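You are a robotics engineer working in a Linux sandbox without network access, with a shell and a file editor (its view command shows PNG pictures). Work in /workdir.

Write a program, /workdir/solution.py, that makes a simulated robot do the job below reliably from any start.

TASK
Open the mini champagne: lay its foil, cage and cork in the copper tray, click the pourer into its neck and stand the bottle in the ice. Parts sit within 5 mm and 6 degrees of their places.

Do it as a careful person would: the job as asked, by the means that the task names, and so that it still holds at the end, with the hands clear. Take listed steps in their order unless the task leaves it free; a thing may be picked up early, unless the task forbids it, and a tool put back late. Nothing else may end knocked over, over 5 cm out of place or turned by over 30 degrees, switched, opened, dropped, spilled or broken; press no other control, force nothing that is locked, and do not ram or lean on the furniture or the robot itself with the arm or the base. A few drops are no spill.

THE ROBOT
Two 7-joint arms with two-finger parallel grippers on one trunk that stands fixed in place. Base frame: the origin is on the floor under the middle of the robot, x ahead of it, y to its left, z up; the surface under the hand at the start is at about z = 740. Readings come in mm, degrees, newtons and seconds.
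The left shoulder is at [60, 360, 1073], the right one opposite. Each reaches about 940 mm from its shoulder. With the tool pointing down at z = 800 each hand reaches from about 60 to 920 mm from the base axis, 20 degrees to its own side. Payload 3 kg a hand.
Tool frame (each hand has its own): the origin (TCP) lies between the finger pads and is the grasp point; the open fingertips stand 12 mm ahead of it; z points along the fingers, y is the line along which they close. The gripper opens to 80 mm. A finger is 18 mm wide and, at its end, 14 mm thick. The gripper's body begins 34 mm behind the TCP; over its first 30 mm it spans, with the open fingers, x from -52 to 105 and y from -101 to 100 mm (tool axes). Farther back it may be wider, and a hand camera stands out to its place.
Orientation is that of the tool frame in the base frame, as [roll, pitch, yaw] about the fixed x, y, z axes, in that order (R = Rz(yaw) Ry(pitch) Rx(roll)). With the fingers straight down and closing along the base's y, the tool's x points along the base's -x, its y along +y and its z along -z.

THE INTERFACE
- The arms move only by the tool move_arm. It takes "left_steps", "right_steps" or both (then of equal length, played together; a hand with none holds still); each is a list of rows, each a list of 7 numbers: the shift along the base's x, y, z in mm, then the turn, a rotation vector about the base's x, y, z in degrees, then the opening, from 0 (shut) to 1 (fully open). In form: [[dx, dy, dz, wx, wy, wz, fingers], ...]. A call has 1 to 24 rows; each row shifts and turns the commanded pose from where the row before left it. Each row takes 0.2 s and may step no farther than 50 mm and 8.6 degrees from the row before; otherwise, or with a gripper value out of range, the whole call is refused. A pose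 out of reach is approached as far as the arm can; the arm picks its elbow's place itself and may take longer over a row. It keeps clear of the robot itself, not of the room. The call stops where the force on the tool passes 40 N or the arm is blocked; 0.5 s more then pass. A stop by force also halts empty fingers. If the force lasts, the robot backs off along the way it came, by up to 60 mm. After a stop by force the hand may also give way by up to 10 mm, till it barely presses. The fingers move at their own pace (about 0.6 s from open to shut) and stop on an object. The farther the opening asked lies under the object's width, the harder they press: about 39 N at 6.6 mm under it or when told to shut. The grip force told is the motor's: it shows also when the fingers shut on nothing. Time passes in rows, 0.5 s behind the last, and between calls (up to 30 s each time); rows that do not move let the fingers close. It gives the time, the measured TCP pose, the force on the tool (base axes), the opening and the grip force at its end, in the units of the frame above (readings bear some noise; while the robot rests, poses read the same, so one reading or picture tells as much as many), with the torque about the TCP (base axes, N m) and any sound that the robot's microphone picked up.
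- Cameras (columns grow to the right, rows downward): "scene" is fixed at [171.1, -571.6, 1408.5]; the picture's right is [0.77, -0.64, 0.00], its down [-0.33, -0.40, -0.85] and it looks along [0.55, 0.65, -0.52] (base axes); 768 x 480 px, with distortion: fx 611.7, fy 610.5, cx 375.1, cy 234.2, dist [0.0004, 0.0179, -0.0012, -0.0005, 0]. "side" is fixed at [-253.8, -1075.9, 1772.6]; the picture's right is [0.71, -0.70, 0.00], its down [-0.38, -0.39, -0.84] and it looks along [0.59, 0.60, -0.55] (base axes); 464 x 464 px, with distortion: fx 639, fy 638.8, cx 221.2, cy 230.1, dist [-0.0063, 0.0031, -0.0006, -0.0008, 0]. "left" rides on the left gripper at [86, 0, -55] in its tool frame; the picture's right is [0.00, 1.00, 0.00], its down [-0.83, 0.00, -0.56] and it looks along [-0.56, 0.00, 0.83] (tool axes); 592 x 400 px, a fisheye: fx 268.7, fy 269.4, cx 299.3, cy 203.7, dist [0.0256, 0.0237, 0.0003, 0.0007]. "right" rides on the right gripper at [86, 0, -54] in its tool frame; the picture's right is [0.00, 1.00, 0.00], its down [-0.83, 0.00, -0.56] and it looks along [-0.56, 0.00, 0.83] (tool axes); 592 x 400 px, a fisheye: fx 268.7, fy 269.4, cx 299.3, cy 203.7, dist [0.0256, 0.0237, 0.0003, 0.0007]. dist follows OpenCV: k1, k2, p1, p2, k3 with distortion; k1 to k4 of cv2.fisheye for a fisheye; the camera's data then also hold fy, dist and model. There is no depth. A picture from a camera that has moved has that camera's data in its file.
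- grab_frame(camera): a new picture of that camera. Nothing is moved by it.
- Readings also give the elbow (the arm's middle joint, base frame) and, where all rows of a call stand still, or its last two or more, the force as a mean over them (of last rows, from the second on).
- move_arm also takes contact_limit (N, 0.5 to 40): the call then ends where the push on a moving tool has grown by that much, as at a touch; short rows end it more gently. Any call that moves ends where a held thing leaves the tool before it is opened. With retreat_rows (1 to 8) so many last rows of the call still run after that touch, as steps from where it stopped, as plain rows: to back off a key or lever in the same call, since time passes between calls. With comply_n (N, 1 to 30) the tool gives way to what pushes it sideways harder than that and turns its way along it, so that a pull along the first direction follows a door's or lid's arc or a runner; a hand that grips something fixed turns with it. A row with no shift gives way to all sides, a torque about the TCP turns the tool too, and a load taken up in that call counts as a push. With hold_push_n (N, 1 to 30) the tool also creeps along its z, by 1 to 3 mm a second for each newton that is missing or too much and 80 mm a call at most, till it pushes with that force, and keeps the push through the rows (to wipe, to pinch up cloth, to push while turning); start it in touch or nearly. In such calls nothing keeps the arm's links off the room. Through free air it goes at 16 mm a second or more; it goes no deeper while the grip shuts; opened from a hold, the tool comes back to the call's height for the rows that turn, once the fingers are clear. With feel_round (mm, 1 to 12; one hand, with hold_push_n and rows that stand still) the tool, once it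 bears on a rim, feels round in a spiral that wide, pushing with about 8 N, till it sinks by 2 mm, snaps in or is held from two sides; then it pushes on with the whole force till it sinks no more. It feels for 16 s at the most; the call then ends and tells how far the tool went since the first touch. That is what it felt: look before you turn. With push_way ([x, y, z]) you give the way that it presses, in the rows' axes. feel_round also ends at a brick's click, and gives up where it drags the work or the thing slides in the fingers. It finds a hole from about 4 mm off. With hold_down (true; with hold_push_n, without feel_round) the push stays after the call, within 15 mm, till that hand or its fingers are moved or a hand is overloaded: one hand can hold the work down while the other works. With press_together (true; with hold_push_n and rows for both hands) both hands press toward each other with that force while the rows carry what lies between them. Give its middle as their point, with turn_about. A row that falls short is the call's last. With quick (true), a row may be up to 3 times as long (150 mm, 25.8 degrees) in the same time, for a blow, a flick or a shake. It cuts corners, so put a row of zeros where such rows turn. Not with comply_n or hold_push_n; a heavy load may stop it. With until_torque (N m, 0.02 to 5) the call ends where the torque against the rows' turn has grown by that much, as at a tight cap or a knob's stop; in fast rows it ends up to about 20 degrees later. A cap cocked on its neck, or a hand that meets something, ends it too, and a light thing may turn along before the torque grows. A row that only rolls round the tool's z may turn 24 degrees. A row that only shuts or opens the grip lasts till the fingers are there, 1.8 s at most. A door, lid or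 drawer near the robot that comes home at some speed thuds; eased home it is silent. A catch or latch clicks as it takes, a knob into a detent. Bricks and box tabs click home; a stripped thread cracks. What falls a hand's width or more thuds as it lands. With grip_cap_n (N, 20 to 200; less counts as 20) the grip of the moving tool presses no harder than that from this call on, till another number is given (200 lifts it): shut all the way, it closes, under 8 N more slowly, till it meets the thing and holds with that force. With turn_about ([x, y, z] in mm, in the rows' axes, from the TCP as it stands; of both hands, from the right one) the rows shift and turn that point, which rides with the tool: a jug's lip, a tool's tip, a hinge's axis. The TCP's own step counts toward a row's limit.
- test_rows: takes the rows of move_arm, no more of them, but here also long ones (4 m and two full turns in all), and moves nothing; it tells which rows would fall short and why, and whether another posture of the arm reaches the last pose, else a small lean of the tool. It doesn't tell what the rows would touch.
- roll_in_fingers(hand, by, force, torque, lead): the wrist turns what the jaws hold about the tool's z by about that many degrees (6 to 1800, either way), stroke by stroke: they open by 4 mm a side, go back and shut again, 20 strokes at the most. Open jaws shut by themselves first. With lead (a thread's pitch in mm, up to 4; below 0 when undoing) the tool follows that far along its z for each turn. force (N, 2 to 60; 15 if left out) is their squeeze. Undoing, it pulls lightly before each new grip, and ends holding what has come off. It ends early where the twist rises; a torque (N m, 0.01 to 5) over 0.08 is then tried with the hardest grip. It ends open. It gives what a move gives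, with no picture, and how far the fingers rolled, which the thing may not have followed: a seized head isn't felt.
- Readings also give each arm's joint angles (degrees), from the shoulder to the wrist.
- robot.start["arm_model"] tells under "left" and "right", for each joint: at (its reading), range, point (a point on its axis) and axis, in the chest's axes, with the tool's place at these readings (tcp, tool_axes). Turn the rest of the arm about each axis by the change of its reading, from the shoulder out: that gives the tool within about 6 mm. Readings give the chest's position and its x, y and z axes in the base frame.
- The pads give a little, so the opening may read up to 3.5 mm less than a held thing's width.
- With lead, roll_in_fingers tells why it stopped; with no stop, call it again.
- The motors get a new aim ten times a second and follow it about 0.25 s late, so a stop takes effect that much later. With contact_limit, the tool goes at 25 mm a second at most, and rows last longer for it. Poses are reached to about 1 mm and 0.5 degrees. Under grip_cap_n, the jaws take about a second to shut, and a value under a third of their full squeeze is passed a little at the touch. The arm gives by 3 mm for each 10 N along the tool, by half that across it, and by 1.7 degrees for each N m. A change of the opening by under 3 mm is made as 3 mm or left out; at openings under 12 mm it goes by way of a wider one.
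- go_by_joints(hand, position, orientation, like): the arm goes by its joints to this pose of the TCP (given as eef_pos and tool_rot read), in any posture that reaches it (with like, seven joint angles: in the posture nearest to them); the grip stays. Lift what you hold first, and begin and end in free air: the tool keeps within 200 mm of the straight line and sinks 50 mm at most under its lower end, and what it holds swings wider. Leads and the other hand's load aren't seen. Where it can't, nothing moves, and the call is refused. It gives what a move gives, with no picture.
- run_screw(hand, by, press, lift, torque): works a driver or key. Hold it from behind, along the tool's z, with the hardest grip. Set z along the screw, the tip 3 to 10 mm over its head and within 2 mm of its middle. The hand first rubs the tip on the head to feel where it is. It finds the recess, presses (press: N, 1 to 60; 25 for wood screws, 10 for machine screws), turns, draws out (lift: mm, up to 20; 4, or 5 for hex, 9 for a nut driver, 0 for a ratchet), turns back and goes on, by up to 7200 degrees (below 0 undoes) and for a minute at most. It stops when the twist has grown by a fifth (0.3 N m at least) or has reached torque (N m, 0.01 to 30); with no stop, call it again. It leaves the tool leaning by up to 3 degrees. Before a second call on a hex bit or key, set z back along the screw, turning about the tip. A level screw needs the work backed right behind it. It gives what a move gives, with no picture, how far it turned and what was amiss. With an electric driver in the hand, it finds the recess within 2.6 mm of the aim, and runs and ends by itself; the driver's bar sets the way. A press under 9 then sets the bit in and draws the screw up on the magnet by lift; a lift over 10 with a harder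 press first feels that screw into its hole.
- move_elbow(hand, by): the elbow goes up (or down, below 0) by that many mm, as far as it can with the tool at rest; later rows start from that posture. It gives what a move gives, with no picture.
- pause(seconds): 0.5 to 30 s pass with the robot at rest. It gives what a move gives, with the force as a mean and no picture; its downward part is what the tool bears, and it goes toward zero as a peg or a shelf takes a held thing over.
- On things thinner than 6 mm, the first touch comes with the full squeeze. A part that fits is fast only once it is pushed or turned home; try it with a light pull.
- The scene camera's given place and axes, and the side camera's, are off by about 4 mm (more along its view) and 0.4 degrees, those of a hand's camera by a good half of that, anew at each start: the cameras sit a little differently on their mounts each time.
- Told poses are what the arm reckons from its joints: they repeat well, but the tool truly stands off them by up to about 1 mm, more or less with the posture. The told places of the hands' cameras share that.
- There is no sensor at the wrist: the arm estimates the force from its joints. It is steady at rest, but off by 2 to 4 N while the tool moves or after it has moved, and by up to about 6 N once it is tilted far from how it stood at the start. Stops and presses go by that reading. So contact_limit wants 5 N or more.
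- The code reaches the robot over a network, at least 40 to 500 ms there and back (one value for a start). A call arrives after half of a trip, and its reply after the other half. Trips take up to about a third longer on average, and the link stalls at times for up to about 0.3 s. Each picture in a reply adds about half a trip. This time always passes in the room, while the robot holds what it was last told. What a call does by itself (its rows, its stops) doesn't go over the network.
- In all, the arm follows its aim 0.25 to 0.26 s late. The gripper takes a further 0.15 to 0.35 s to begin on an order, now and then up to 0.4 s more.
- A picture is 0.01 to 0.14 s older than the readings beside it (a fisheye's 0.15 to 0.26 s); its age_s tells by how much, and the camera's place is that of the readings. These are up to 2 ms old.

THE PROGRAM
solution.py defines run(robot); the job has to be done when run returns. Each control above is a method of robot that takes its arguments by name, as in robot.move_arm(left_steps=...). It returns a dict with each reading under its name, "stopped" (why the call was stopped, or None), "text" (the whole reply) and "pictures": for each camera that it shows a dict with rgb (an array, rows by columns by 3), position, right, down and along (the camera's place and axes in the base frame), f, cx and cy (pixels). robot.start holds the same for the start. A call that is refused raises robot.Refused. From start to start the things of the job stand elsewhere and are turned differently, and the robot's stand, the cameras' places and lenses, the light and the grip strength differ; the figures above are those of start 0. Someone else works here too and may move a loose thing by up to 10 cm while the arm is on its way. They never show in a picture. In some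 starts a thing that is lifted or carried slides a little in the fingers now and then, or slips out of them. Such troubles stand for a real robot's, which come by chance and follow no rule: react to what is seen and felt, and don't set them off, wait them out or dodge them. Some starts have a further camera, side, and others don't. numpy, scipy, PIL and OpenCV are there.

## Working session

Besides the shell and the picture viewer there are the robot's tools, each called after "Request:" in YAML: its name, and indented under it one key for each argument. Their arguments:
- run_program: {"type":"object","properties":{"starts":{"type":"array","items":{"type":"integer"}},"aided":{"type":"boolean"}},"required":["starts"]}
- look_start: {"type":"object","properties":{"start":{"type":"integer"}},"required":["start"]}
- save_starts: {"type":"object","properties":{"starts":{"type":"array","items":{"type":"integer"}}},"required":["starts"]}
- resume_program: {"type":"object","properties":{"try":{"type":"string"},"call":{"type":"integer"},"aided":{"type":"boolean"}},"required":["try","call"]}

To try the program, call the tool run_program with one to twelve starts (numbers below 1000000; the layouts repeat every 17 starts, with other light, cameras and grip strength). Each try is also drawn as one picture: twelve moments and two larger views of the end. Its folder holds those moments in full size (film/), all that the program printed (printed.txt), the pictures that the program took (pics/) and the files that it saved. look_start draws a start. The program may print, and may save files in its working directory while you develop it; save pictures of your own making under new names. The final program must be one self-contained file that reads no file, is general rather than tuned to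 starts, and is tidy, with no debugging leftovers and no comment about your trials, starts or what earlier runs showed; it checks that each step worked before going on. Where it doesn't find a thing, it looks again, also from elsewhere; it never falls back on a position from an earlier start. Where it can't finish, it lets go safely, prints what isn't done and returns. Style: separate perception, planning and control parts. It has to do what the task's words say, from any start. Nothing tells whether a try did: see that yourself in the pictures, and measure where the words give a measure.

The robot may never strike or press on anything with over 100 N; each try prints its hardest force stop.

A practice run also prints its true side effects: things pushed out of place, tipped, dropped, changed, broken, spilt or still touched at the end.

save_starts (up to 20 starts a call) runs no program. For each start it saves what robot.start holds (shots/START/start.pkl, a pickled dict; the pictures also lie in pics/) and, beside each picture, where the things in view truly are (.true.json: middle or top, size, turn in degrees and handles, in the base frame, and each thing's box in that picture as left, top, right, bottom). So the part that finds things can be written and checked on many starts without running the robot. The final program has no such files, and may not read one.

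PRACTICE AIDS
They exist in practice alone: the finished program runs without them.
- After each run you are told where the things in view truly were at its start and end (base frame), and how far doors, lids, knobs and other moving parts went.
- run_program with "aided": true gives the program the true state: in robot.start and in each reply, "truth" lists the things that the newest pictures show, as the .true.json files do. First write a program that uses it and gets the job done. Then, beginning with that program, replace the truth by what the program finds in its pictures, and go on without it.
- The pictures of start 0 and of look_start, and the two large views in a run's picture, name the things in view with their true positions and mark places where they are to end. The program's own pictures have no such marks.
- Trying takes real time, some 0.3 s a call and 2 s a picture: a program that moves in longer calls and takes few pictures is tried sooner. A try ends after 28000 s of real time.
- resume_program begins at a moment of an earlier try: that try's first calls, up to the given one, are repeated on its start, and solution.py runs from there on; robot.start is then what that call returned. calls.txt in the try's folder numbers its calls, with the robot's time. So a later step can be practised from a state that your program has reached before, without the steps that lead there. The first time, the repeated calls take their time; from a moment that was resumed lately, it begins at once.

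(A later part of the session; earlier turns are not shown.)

View /workdir/view/a.png

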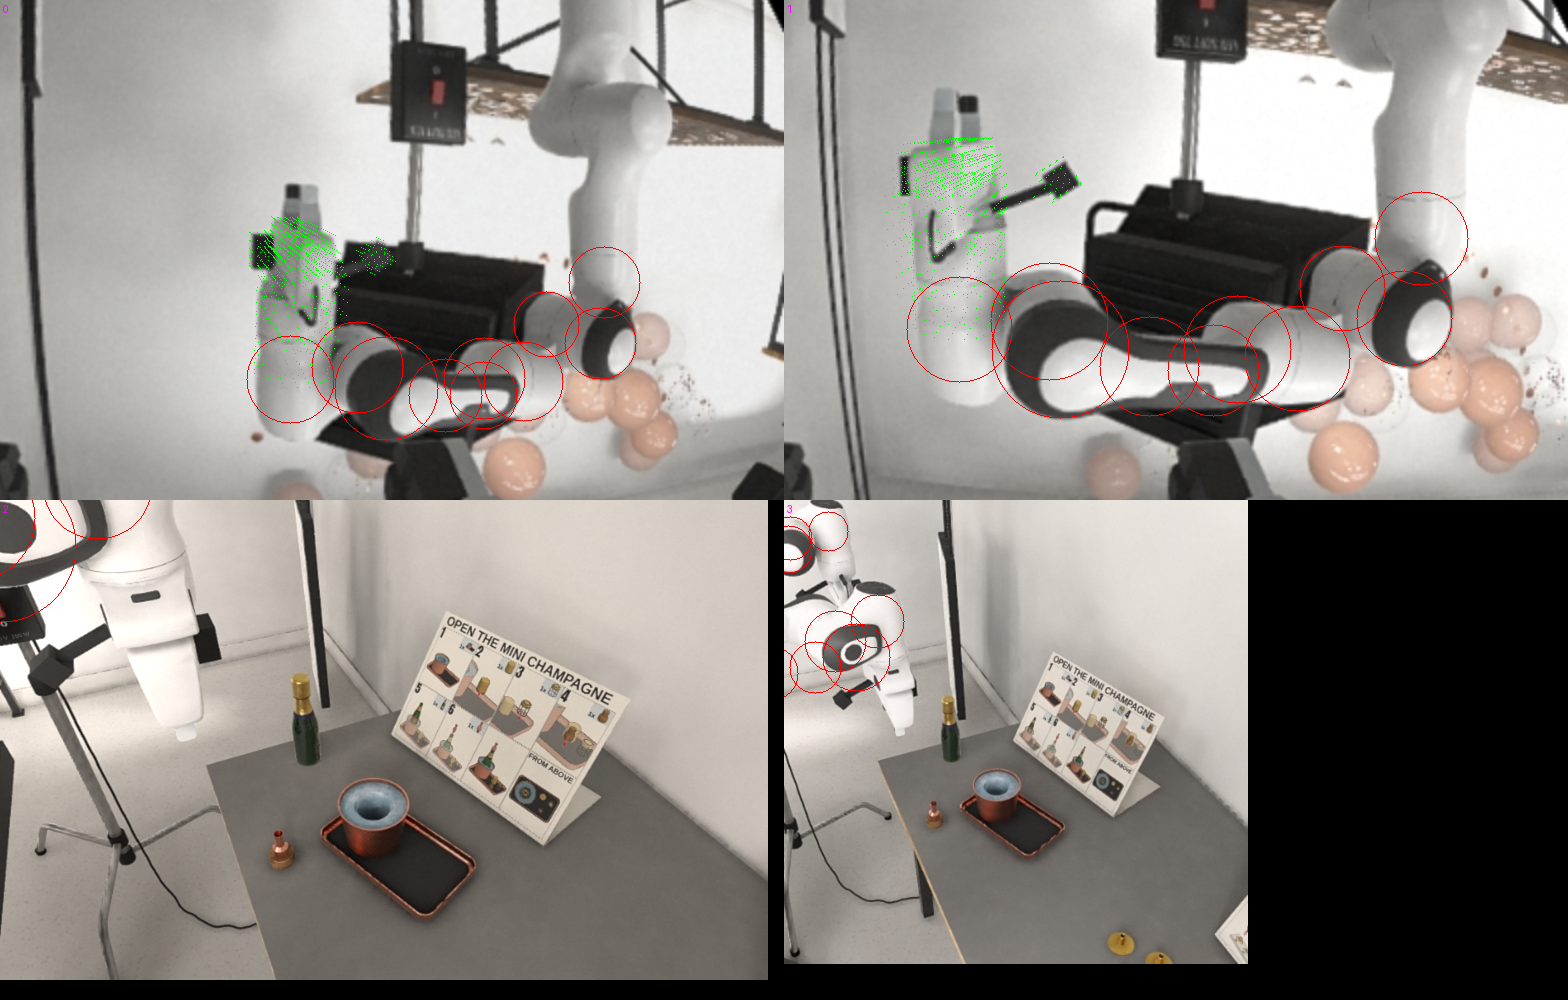

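```bash
cd /workdir && ls -la . src dev && cat src/a_base.py && cat src/b_kit.py
```

```text
.:
total 56
drwxr-xr-x  9 agent agent 4096 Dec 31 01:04 .
drwxr-xr-x 22 root  root  4096 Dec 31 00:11 ..
drwxr-xr-x  2 agent agent 4096 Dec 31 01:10 dev
-rw-r--r--  1 agent agent  771 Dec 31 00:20 mont.py
drwxr-xr-x  2 agent agent 4096 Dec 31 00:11 pics
drwxr-xr-x 16 agent agent 4096 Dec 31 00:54 runs
drwxr-xr-x 79 agent agent 4096 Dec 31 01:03 shots
-rw-r--r--  1 agent agent 5655 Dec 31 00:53 solution.py
drwxr-xr-x  2 agent agent 4096 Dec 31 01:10 src
drwxr-xr-x  3 agent agent 4096 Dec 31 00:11 start0
-rw-r--r--  1 agent agent  856 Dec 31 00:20 tools_list.py
drwxr-xr-x  2 agent agent 4096 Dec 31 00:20 view

dev:
total 116
drwxr-xr-x 2 agent agent 4096 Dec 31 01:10 .
drwxr-xr-x 9 agent agent 4096 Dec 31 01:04 ..
-rw-r--r-- 1 agent agent 2421 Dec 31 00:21 camlib.py
-rw-r--r-- 1 agent agent  387 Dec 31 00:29 cmp.py
-rw-r--r-- 1 agent agent  602 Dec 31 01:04 f1.py
-rw-r--r-- 1 agent agent 2322 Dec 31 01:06 f2.py
-rw-r--r-- 1 agent agent  814 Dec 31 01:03 fing.py
-rw-r--r-- 1 agent agent 3526 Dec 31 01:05 fit0.py
-rw-r--r-- 1 agent agent  973 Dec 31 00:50 hand.py
-rw-r--r-- 1 agent agent  592 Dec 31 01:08 k1.py
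-rw-r--r-- 1 agent agent 1690 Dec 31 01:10 k2.py
-rw-r--r-- 1 agent agent 1325 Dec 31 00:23 kin.py
-rw-r--r-- 1 agent agent  855 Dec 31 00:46 lay.py
-rw-r--r-- 1 agent agent  697 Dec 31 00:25 leaf.py
-rw-r--r-- 1 agent agent  396 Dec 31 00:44 leaf2.py
-rw-r--r-- 1 agent agent  630 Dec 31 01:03 mount.py
-rw-r--r-- 1 agent agent 1526 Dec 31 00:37 prof.py
-rw-r--r-- 1 agent agent 1426 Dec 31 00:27 reach.py
-rw-r--r-- 1 agent agent 1255 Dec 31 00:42 room.py
-rw-r--r-- 1 agent agent  782 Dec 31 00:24 x1.py
-rw-r--r-- 1 agent agent 1193 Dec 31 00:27 x2.py
-rw-r--r-- 1 agent agent 1806 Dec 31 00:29 x3.py
-rw-r--r-- 1 agent agent 1798 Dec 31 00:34 x4.py
-rw-r--r-- 1 agent agent  843 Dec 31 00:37 x5.py
-rw-r--r-- 1 agent agent  681 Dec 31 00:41 x6.py
-rw-r--r-- 1 agent agent 2072 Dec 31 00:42 x7.py
-rw-r--r-- 1 agent agent 1067 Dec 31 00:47 x8.py
-rw-r--r-- 1 agent agent 3362 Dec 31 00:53 x9.py
-rw-r--r-- 1 agent agent 2293 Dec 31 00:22 xlib.py

src:
total 36
drwxr-xr-x 2 agent agent  4096 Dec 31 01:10 .
drwxr-xr-x 9 agent agent  4096 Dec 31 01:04 ..
-rw-r--r-- 1 agent agent  3483 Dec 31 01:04 a_base.py
-rw-r--r-- 1 agent agent  6208 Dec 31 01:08 b_kit.py
-rw-r--r-- 1 agent agent 14301 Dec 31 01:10 d_plan.py
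"""Opens a mini champagne: foil, cage and cork go to their places in the tray, the pourer is
clicked into the neck, and the bottle is stood in the ice.

Lengths are in mm, angles in degrees, forces in newtons; places are in the robot's base frame.
"""
from dataclasses import dataclass, field, replace

import cv2
import numpy as np
from scipy.ndimage import gaussian_filter1d
from scipy.spatial.transform import Rotation

# ======================================================================================
# Geometry
# ======================================================================================

EX, EY, UP = np.eye(3)


def unit(v):
    return v / np.maximum(np.linalg.norm(v, axis=-1, keepdims=True), 1e-9)


def wrap(angle):
    return (angle + 180) % 360 - 180


def turn(vector):
    """Rotation matrices of rotation vectors."""
    vector = np.asarray(vector, float)
    flat = Rotation.from_rotvec(vector.reshape(-1, 3), degrees=True).as_matrix()
    return flat.reshape(vector.shape + (3,))


def turn_of(matrix):
    """Rotation vectors of rotation matrices."""
    return Rotation.from_matrix(matrix.reshape(-1, 3, 3)).as_rotvec(degrees=True).reshape(matrix.shape[:-1])


def about(axis, angle):
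    return turn(np.multiply.outer(angle, axis))


def bearing(v):
    return np.degrees(np.arctan2(v[..., 1], v[..., 0]))


def towards(angle):
    return about(UP, angle)[..., 0]


def angle_between(a, b):
    return np.degrees(np.arccos(np.clip(np.sum(a * b, -1), -1, 1)))


def level_distance(a, b):
    return np.linalg.norm((np.asarray(a) - b)[..., :2], axis=-1)


def lattice(*axes):
    """All combinations of the values given for each axis, one to a row."""
    return np.stack(np.meshgrid(*axes, indexing='ij'), -1).reshape(-1, len(axes)).astype(float)


class Pose:
    """A place with axes (the columns of `axes`), or a stack of them."""

    def __init__(self, at=(0, 0, 0), axes=np.eye(3)):
        at, axes = np.asarray(at, float), np.asarray(axes, float)
        stack = np.broadcast_shapes(at.shape[:-1], axes.shape[:-2])
        self.at = np.broadcast_to(at, stack + (3,))
        self.axes = np.broadcast_to(axes, stack + (3, 3))

    def __getitem__(self, index):
        return Pose(self.at[index], self.axes[index])

    def __len__(self):
        return len(self.at)

    def __matmul__(self, other):
        return Pose(self.at + (self.axes @ other.at[..., None])[..., 0], self.axes @ other.axes)

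    def inverse(self):
        back = np.swapaxes(self.axes, -1, -2)
        return Pose(-(back @ self.at[..., None])[..., 0], back)

    def shifted(self, by):
        return Pose(self.at + by, self.axes)

    def place(self, points):
        """Rows of local points in the outer frame."""
        return points @ np.swapaxes(self.axes, -1, -2) + self.at[..., None, :]

    def local(self, points):
        """Outer points in this (single) pose's frame."""
        return (points - self.at) @ self.axes

    def blend(self, goal, share):
        """The pose that lies `share` of the way to `goal`."""
        share = np.asarray(share)[..., None]
        swing = turn_of(goal.axes @ np.swapaxes(self.axes, -1, -2))
        return Pose(self.at + share * (goal.at - self.at), turn(share * swing) @ self.axes)

    @property
    def z(self):
        return self.axes[..., 2]

    @property
    def yaw(self):
        return bearing(self.axes[..., 0])


def stack_poses(poses):
    return Pose([p.at for p in poses], [p.axes for p in poses])

# ======================================================================================
# Shapes of the kit and of the hand
# ======================================================================================

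TABLE = 740.0


class Solid:
    """A slab with rounded corners: a box, cylinder, ring or ball, as its measures say."""

    def __init__(self, pose, half, corner=0.0, wall=0.0, pad=0.0):
        self.pose, self.half, self.corner, self.wall, self.pad = pose, np.asarray(half, float), corner, wall, pad

    def moved(self, pose):
        return Solid(pose @ self.pose, self.half, self.corner, self.wall, self.pad)

    def bounds(self):
        extent = np.abs(self.pose.axes) @ self.half + self.pad
        return self.pose.at - extent, self.pose.at + extent

    def distance(self, points):
        out = np.abs(self.pose.local(points)) - self.half
        x, y, z = out[..., 0] + self.corner, out[..., 1] + self.corner, out[..., 2]
        side = np.hypot(np.maximum(x, 0), np.maximum(y, 0)) + np.minimum(np.maximum(x, y), 0) - self.corner
        if self.wall:
            side = np.maximum(side, -side - self.wall)
        return np.hypot(np.maximum(side, 0), np.maximum(z, 0)) + np.minimum(np.maximum(side, z), 0) - self.pad

    def skin(self, spacing):
        """Points on the surface of a box or cylinder."""
        points = lattice(*[np.linspace(-h, h, int(np.ceil(2 * h / spacing)) + 1) for h in self.half])
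        points = points[np.any(np.abs(points) > self.half - 1e-6, axis=1)]
        if self.corner:
            points[:, :2] *= (self.corner / np.maximum(level_distance(points, 0), self.corner))[:, None]
        return self.pose.place(points)


def box(low, high):
    low, high = np.array(low, float), np.array(high, float)
    return Solid(Pose((low + high) / 2), (high - low) / 2)


def drum(radius, low, high, wall=0.0, x=0.0):
    return Solid(Pose((x, 0, (low + high) / 2)), (radius, radius, (high - low) / 2), radius, wall)


def ball(centre, radius):
    return Solid(Pose(centre), (0, 0, 0), pad=radius)


class Round:
    """A turned shape. Its profile runs from the foot up: (height, radius, paint from there on)."""

    def __init__(self, name, profile):
        self.name = name
        self.heights, self.radii = np.array([row[:2] for row in profile], float).T
        self.paints = [row[2] for row in profile]
        self.length, self.radius = self.heights[-1], self.radii.max()
        bands = zip(self.heights, self.heights[1:], self.radii, self.radii[1:])
        self.solids = [drum(max(r0, r1), h0, h1) for h0, h1, r0, r1 in bands if h1 > h0]

    def radius_at(self, height):
        return np.interp(height, self.heights, self.radii)

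    def middle(self, pose):
        return pose.at + pose.z * self.length / 2

    def rise(self, axis):
        """How high the foot's centre is when the shape rests with its axis along `axis`."""
        up = np.asarray(axis)[..., 2:]
        return np.max(self.radii * np.sqrt(np.maximum(1 - up * up, 0)) - self.heights * up, axis=-1)

    def resting(self, middle, axes, ground):
        """The pose with these axes and its middle over `middle` that rests on the ground."""
        at = middle - axes[..., 2] * self.length / 2
        return Pose(at * (1, 1, 0) + np.multiply.outer(ground + self.rise(axes[..., 2]), UP), axes)


BOTTLE = Round('bottle', [(0, 28, 'glass'), (95, 28, 'glass'), (105, 26.5, 'glass'), (122, 21.5, 'dark'),
                          (132, 18.5, 'gold'), (150, 15, 'gold'), (173, 13, 'glass'), (181, 13.5, 'glass'),
                          (186, 13.5, 'glass'), (190, 12.5, 'glass')])
FOIL = Round('foil', [(0, 17.7, 'gold'), (40, 17.7, 'gold'), (42.5, 15.5, 'gold')])
CAGE = Round('cage', [(0, 15.5, None), (26, 15.5, 'gold'), (35, 15.5, 'gold')])
CORK = Round('cork', [(0, 8.7, 'cork'), (16, 8.7, 'cork'), (16, 13, 'cork'), (31, 13, 'cork'), (34, 11, 'cork')])
POURER = Round('pourer', [(0, 8.2, 'dark'), (18, 8.2, 'dark'), (18, 13.5, 'copper'), (35, 13.5, 'copper'),
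                          (40, 7.5, 'copper'), (57, 6.5, 'copper'), (68, 8, 'copper')])
STAND = Round('stand', [(0, 22, 'cork'), (21, 22, 'cork')])


class Tray:
    """The tray with its ice bucket; x runs from the bucket to the flat part."""
    name = 'tray'
    half, corner, rim, floor = np.array([130.0, 75.0]), 20.0, 18.0, 4.0
    bucket_x, bucket_radius, bucket_top, well_radius, well_floor = -55.0, 62.0, 96.0, 30.0, 16.0
    solids = [Solid(Pose((0, 0, rim / 2)), (*half, rim / 2), corner, wall=8),
              Solid(Pose((0, 0, 0)), (*half, floor / 2), corner),
              drum(bucket_radius, 0, bucket_top, wall=bucket_radius - well_radius, x=bucket_x)]


TRAY = Tray()
HEAD_DOWN = about(EX, 180)

# Where each part sits on the bottle, and where the leaflet puts it in the tray.
ON_BOTTLE = {FOIL: Pose((0, 0, 170)), CAGE: Pose((0, 0, 175)), CORK: Pose((0, 0, 174)), POURER: Pose((0, 0, 172))}
IN_STAND = Pose((0, 0, 3))
IN_TRAY = {FOIL: Pose((40, 35, TRAY.floor)), CAGE: Pose((95, 25, TRAY.floor)),
           CORK: Pose((65, -35, TRAY.floor + CORK.length), HEAD_DOWN),
           BOTTLE: Pose((TRAY.bucket_x, 0, TRAY.well_floor))}

FULL_OPENING = 80.0
HAND_BODY = [box((-17, -101, -52), (17, 101, -34)), box((-25, -101, -72), (25, 101, -52)),
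             box((-32, -101, -110), (32, 101, -72)), box((-28, -95, -150), (28, 95, -110)),
             box((-52, -16, -81), (-25, 16, -45)), drum(44, -207, -108),
             Solid(Pose((91, 0, -67), about(EY, -34)), (14, 13, 14)),
             Solid(Pose((55, 0, -85), about(EY, -24)), (28, 5, 5))]


def fingers(width):
    return [box(*np.sort([(-9, side * (width / 2 + gap), z0), (9, side * (width / 2 + thick), z1)], axis=0))
            for side in (1, -1) for gap, thick, z0, z1 in ((0, 15, -12, 12), (6, 26, -34, -12))]


def hand_solids(tool, width):
    return [solid.moved(tool) for solid in HAND_BODY + fingers(width)]


def hand_frame(heading, tilt):
    """Tool axes that point down, tilted about the closing line towards `heading`.

    The camera is on the side that looks towards `heading`: underneath for a positive tilt.
    """
    return about(UP, heading) @ about(EY, -np.asarray(tilt, float)) @ np.diag([-1.0, 1.0, -1.0])
```

```bash
cd /workdir && cat src/d_plan.py
```

```text
# ======================================================================================
# Planning
# ======================================================================================

LEAST_GAP = 2.5         # between the hand and anything that it is not to touch
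ROOMY_GAP = 14.0        # more room than this gains nothing
FAR = 60.0              # distances are not worked out beyond this
ROW_SHIFT, ROW_TURN = 35.0, 7.0
HEADINGS = np.arange(0.0, 360.0, 10.0)


class NoWay(Exception):
    """No motion was found that is in reach and clear of everything."""


class Arm:
    """Kinematics of one arm, for stacks of joint angles."""

    def __init__(self, start, side):
        model = start['arm_model'][side]
        chest = Pose(start['chest position'], np.array(start['chest axes']).T)
        self.side = side
        self.zero = np.array(model['at'])
        self.low, self.high = np.array(model['range']).T
        self.points = chest.place(np.array(model['point']))
        self.axes = unit(np.array(model['axis']) @ chest.axes.T)
        self.tool = chest @ Pose(model['tcp'], Rotation.from_matrix(np.array(model['tool_axes']).T).as_matrix())
        self.shoulder = self.points[0]
        self.inward = -np.sign(self.shoulder[1])
        self.cross = np.cross(np.eye(3), self.axes[:, None])
        # The left elbow is carried well inside its shoulder: lamps and walls stand close on that side.
        self.swing = 130.0 if side == 'left' else 0.0

    def forward(self, joints):
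        """The tool's pose, and a point and the axis of each joint."""
        angle = np.radians(joints - self.zero)[..., None, None]
        spins = np.eye(3) + np.sin(angle) * self.cross + (1 - np.cos(angle)) * (self.cross @ self.cross)
        shifts = self.points - (spins @ self.points[..., None])[..., 0]
        rot, at = np.eye(3), np.zeros(3)
        points, axes = [], []
        for i in range(7):
            at, rot = at + (rot @ shifts[..., i, :, None])[..., 0], rot @ spins[..., i, :, :]
            points.append(at + rot @ self.points[i])
            axes.append(rot @ self.axes[i])
        return Pose(at, rot) @ self.tool, np.stack(points, -2), np.stack(axes, -2)

    def approach(self, joints, goal, rounds, swing=None):
        """Joint angles that put the tool at `goal`, and by how far they miss it."""
        for _ in range(rounds):
            tool, points, axes = self.forward(joints)
            miss = np.concatenate([goal.at - tool.at, 3.5 * turn_of(goal.axes @ np.swapaxes(tool.axes, -1, -2))], -1)
            slopes = np.concatenate([np.cross(axes, tool.at[..., None, :] - points), 200 * axes], -1)
            inverse = slopes @ np.linalg.inv(np.swapaxes(slopes, -1, -2) @ slopes + 30 * np.eye(6))
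            step = (inverse @ miss[..., None])[..., 0]
            if swing is not None:
                inward = self.inward * unit(np.cross(UP, points[..., 5, :] - self.shoulder))
                elbow = points[..., 3, :] - self.shoulder
                pull = np.sum(np.cross(axes, elbow[..., None, :]) * inward[..., None, :], -1) * (np.arange(7) < 3)
                pull = pull - (inverse @ (np.swapaxes(slopes, -1, -2) @ pull[..., None]))[..., 0]
                lack = swing - np.sum(elbow * inward, -1)
                step = step + pull * (lack / (np.sum(pull * pull, -1) + 5000))[..., None]
            step = np.degrees(step)
            joints = joints + step * 20 / np.maximum(np.abs(step).max(-1, keepdims=True), 20)
            joints = np.clip(joints, self.low, self.high)
        return joints, np.linalg.norm(miss, axis=-1)

    def solve(self, goals):
        """A natural posture for each goal, and its strain (infinite if out of reach)."""
        joints = np.tile([self.swing / 3, 30, -self.swing / 3, 100, 0, 60, 0.0], (len(goals), 1))
        now = self.forward(joints[0])[0]
        swing = wrap(bearing(goals.at - 200 * goals.z - self.shoulder) - bearing(now.at - self.shoulder))
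        joints[:, 0] += swing * self.axes[0, 2]
        now, _, axes = self.forward(joints)
        middle = (self.low[6] + self.high[6]) / 2
        roll = np.sum(turn_of(goals.axes @ np.swapaxes(now.axes, -1, -2)) * axes[:, 6], -1)
        joints[:, 6] = middle + 0.8 * wrap(roll - middle)
        joints, _ = self.approach(joints, goals, 22, self.swing)
        joints, miss = self.approach(joints, goals, 4)
        return joints, np.where(miss < 1, self.strain(joints), np.inf)

    def track(self, joints, path):
        """The postures that rows along `path` lead to, and the worst strain among them."""
        postures, worst = [], 0.0
        for goal in path:
            reached, miss = self.approach(joints, goal, 4)
            worst = max(worst, self.strain(reached))
            if miss > 1.5 or np.abs(reached - joints).max() > 25 or worst == np.inf:
                return None, np.inf
            postures.append(joints := reached)
        return np.array(postures), worst

    def strain(self, joints):
        """Zero for an easy posture; grows near the joints' ends and at full stretch."""
        low, high = self.low.copy(), self.high.copy()
        low[3], high[5] = 28.0, 150.0
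        room = np.minimum(joints - low, high - joints)
        return np.where(room.min(-1) < 7, np.inf, np.sum(np.maximum(1 - room / 28, 0) ** 2, -1))

    def links(self, joints):
        """Balls that cover the arm from the elbow to the wrist: centres and radii."""
        tool, points, axes = self.forward(joints)
        elbow, wrist, along, across = points[..., 3, :], points[..., 5, :], axes[..., 4, :], axes[..., 5, :]
        back = along * np.sign(np.sum(along * (elbow - wrist), -1, keepdims=True))
        balls = [(elbow + 58 * axes[..., 3, :], 60), (elbow - 58 * axes[..., 3, :], 60),
                 (points[..., 2, :] * 0.8 + self.shoulder * 0.2, 65), (wrist + 300 * back, 65), (wrist + 215 * back, 62),
                 (wrist + 150 * back - 70 * across, 45), (wrist + 80 * back - 80 * across, 45),
                 (wrist - 70 * across, 60), (wrist, 58), (tool.at - 215 * tool.z, 52)]
        return np.stack([centre for centre, _ in balls], -2), np.array([radius for _, radius in balls], float)

    def solids(self, joints, width):
        centres, radii = self.links(joints)
        return hand_solids(self.forward(joints)[0], width) + [ball(*pair) for pair in zip(centres, radii)]


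def clearance(solids, points, radii=0.0):
    """The least distance from each row of points (or balls) to the solids."""
    flat = points.reshape(-1, 3)
    radii = np.broadcast_to(radii, points.shape[:-1]).reshape(-1)
    least = np.minimum(flat[:, 2] - radii - (TABLE - 1.5), FAR)
    margin = FAR + radii.max()
    for solid in solids:
        low, high = solid.bounds()
        near = np.flatnonzero(flat[:, 2] < high[2] + margin)
        for k in (0, 1):
            near = near[np.abs(flat[near, k] - (low[k] + high[k]) / 2) < (high[k] - low[k]) / 2 + margin]
        if len(near):
            least[near] = np.minimum(least[near], solid.distance(flat[near]) - radii[near])
    return least.reshape(points.shape[:-1]).min(-1)


BODY_SKIN = np.concatenate([solid.skin(9 if solid.bounds()[1][2] > -60 else 15) for solid in HAND_BODY])
BODY_SKIN = BODY_SKIN[np.min([solid.distance(BODY_SKIN) for solid in HAND_BODY], axis=0) > -0.5]
FINGER_ROOM = 5.0       # fingers need less room than the rest: they work next to things


def hand_gap(solids, tools, width):
    """How much room the hand has at each of these poses."""
    finger_skin = np.concatenate([solid.skin(9) for solid in fingers(width)])
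    finger_gap = clearance(solids, tools.place(finger_skin))
    return np.minimum(clearance(solids, tools.place(BODY_SKIN)),
                      np.where(finger_gap < LEAST_GAP, finger_gap, finger_gap + FINGER_ROOM))


def crowding(gap):
    return np.where(gap < LEAST_GAP, np.inf, 2 * np.maximum(1 - gap / ROOMY_GAP, 0) ** 2)


def sweep(a, b, long_way=False, shift=ROW_SHIFT, swing=ROW_TURN):
    """Poses from a to b that turn about the vertical and tilt about the closing line."""
    spin = wrap(bearing(b.axes[:, 1]) - bearing(a.axes[:, 1]))
    spin -= 360 * np.sign(spin) * long_way
    rest = turn_of((about(UP, spin) @ a.axes).T @ b.axes)
    rows = max(np.linalg.norm(b.at - a.at) / shift, (abs(spin) + np.linalg.norm(rest)) / swing, 1)
    share = np.linspace(0, 1, int(np.ceil(rows)) + 1)[1:]
    return list(Pose(a.at + np.outer(share, b.at - a.at), about(UP, share * spin) @ a.axes @ turn(np.outer(share, rest))))


def line(*poses):
    return [pose for a, b in zip(poses, poses[1:]) for pose in sweep(a, b)]


def at_least(pose, height):
    return pose.shifted(UP * max(height - pose.at[2], 0))


@dataclass
class Load:
    """A thing in the hand."""
    shape: Round
    pose: Pose      # in the tool's frame
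    width: float    # the opening that lets it go

    def gap(self, solids, tools):
        heights = np.linspace(0, self.shape.length, 3 + int(self.shape.length // 12))
        rings = np.concatenate([towards(HEADINGS[::4]) * self.shape.radius_at(h) + UP * h for h in heights])
        return clearance(solids, (tools @ self.pose).place(rings))


@dataclass
class Transfer:
    """How a thing is taken from where it is to a goal."""
    load: Load
    pick: Pose          # the tool's pose at the grasp
    before: Pose        # where the tool waits and looks before it
    posture: np.ndarray
    lift: float
    place: Pose
    cost: float
    drop: float = 0.0   # how far above its support the thing is let go


class Planner:
    """Finds motions for one arm among the given solids."""

    def __init__(self, arm, solids):
        self.arm, self.solids = arm, solids

    def arm_gap(self, postures):
        return clearance(self.solids, *self.arm.links(postures))

    def outreach(self, postures):
        """How far the arm stands out beyond its shoulder's side of the robot."""
        centres, radii = self.arm.links(postures)
        return np.max((self.arm.shoulder[1] - centres[..., 1]) * self.arm.inward + radii, -1)

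    def rate(self, tools, width, also=()):
        """The cost of each tool pose, and a posture for it."""
        cost = crowding(hand_gap(self.solids + list(also), tools, width))
        postures, free = np.zeros((len(tools), 7)), np.isfinite(cost)
        if free.any():
            postures[free], strain = self.arm.solve(tools[free])
            cost[free] += strain + crowding(self.arm_gap(postures[free]) / 2)
            if self.arm.swing:
                cost[free] += crowding((90 - self.outreach(postures[free])) / 3)
        return cost, postures

    def follow(self, joints, path, width, load=None, spare=0.0):
        """The cost of a path from this posture, and the posture at its end."""
        postures, cost = self.arm.track(joints, path)
        if postures is None:
            return np.inf, None
        tools = stack_poses(path)
        gap = min(hand_gap(self.solids, tools, width).min(), self.arm_gap(postures).min() / 2)
        if load:
            gap = min(gap, load.gap(self.solids, tools).min())
        if self.arm.swing:
            gap = min(gap, (max(90, self.outreach(joints) + 10) - self.outreach(postures).max()) / 3 + spare)
        return cost + crowding(gap - spare), postures[-1]

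    def route(self, joints, start, goal, width, load=None):
        """The lowest good way through the air: its cost, its poses and the posture at its end."""
        best = np.inf, None, None
        spin = wrap(bearing(goal.axes[:, 1]) - bearing(start.axes[:, 1]))
        low, high = sorted((start.at[2], goal.at[2]))
        for long_way in (False, True)[:1 + (abs(spin) > 50)]:
            for height in (low, (low + high) / 2, high, high + 40, high + 100, high + 170):
                a, b = at_least(start, height), at_least(goal, height)
                path = line(start, a)[:-1] + [a] * (a.at[2] > start.at[2]) + sweep(a, b, long_way)
                path += line(b, goal) * (b.at[2] > goal.at[2])
                cost, posture = self.follow(joints, path, width, load, spare=3)
                cost += (height - low) / 400 + long_way * 0.3
                if cost < best[0]:
                    best = cost, path, posture
                if best[0] < (height - low) / 400 + 0.5:
                    return best
        return best

    def swing_clear(self, joints, goal, width):
        """Whether the arm can go straight by its joints from one posture to the other."""
        steps = max(int(np.abs(goal - joints).max() / 4), 2)
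        postures = np.linspace(joints, goal, steps + 1)
        tools = self.arm.forward(postures)[0]
        straight = np.linspace(tools.at[0], tools.at[-1], steps + 1)
        gaps = np.minimum(hand_gap(self.solids, tools, width), self.arm_gap(postures))
        wide = self.arm.swing and self.outreach(postures).max() > max(90, self.outreach(joints) + 3)
        return (gaps.min() >= min(30, gaps[0] - 1, gaps[-1] - 1) and gaps.min() > ROOMY_GAP and not wide
                and np.linalg.norm(tools.at - straight, axis=1).max() < 160
                and tools.at[:, 2].min() > straight[:, 2].min() - 35)

    def journey(self, joints, posture, width):
        """How an empty hand gets into a posture: rows up, postures to swing through, rows down."""
        start, goal = self.arm.forward(joints)[0], self.arm.forward(posture)[0]
        for height in TABLE + np.array([0, 160, 220, 280, 340, 400]):
            up, down = line(start, at_least(start, height)), line(goal, at_least(goal, height))
            rise_cost, first = self.follow(joints, up, width)
            sink_cost, last = self.follow(posture, down, width)
            if first is None or last is None or sink_cost == np.inf:
                continue
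            tools = [self.arm.forward(q)[0] for q in (first, last)]
            middle = self.arm.approach((first + last) / 2, Pose(tools[0].blend(tools[1], 0.5).at + 30 * UP,
                                                               self.arm.forward((first + last) / 2)[0].axes), 10)[0]
            for stops in ([last], [middle, last]):
                if all(self.swing_clear(a, b, width) for a, b in zip([first] + stops, stops)):
                    return up * (start.at[2] < height), stops, line(tools[1], goal)
        raise NoWay(f'the {self.arm.side} arm has no clear way')
```

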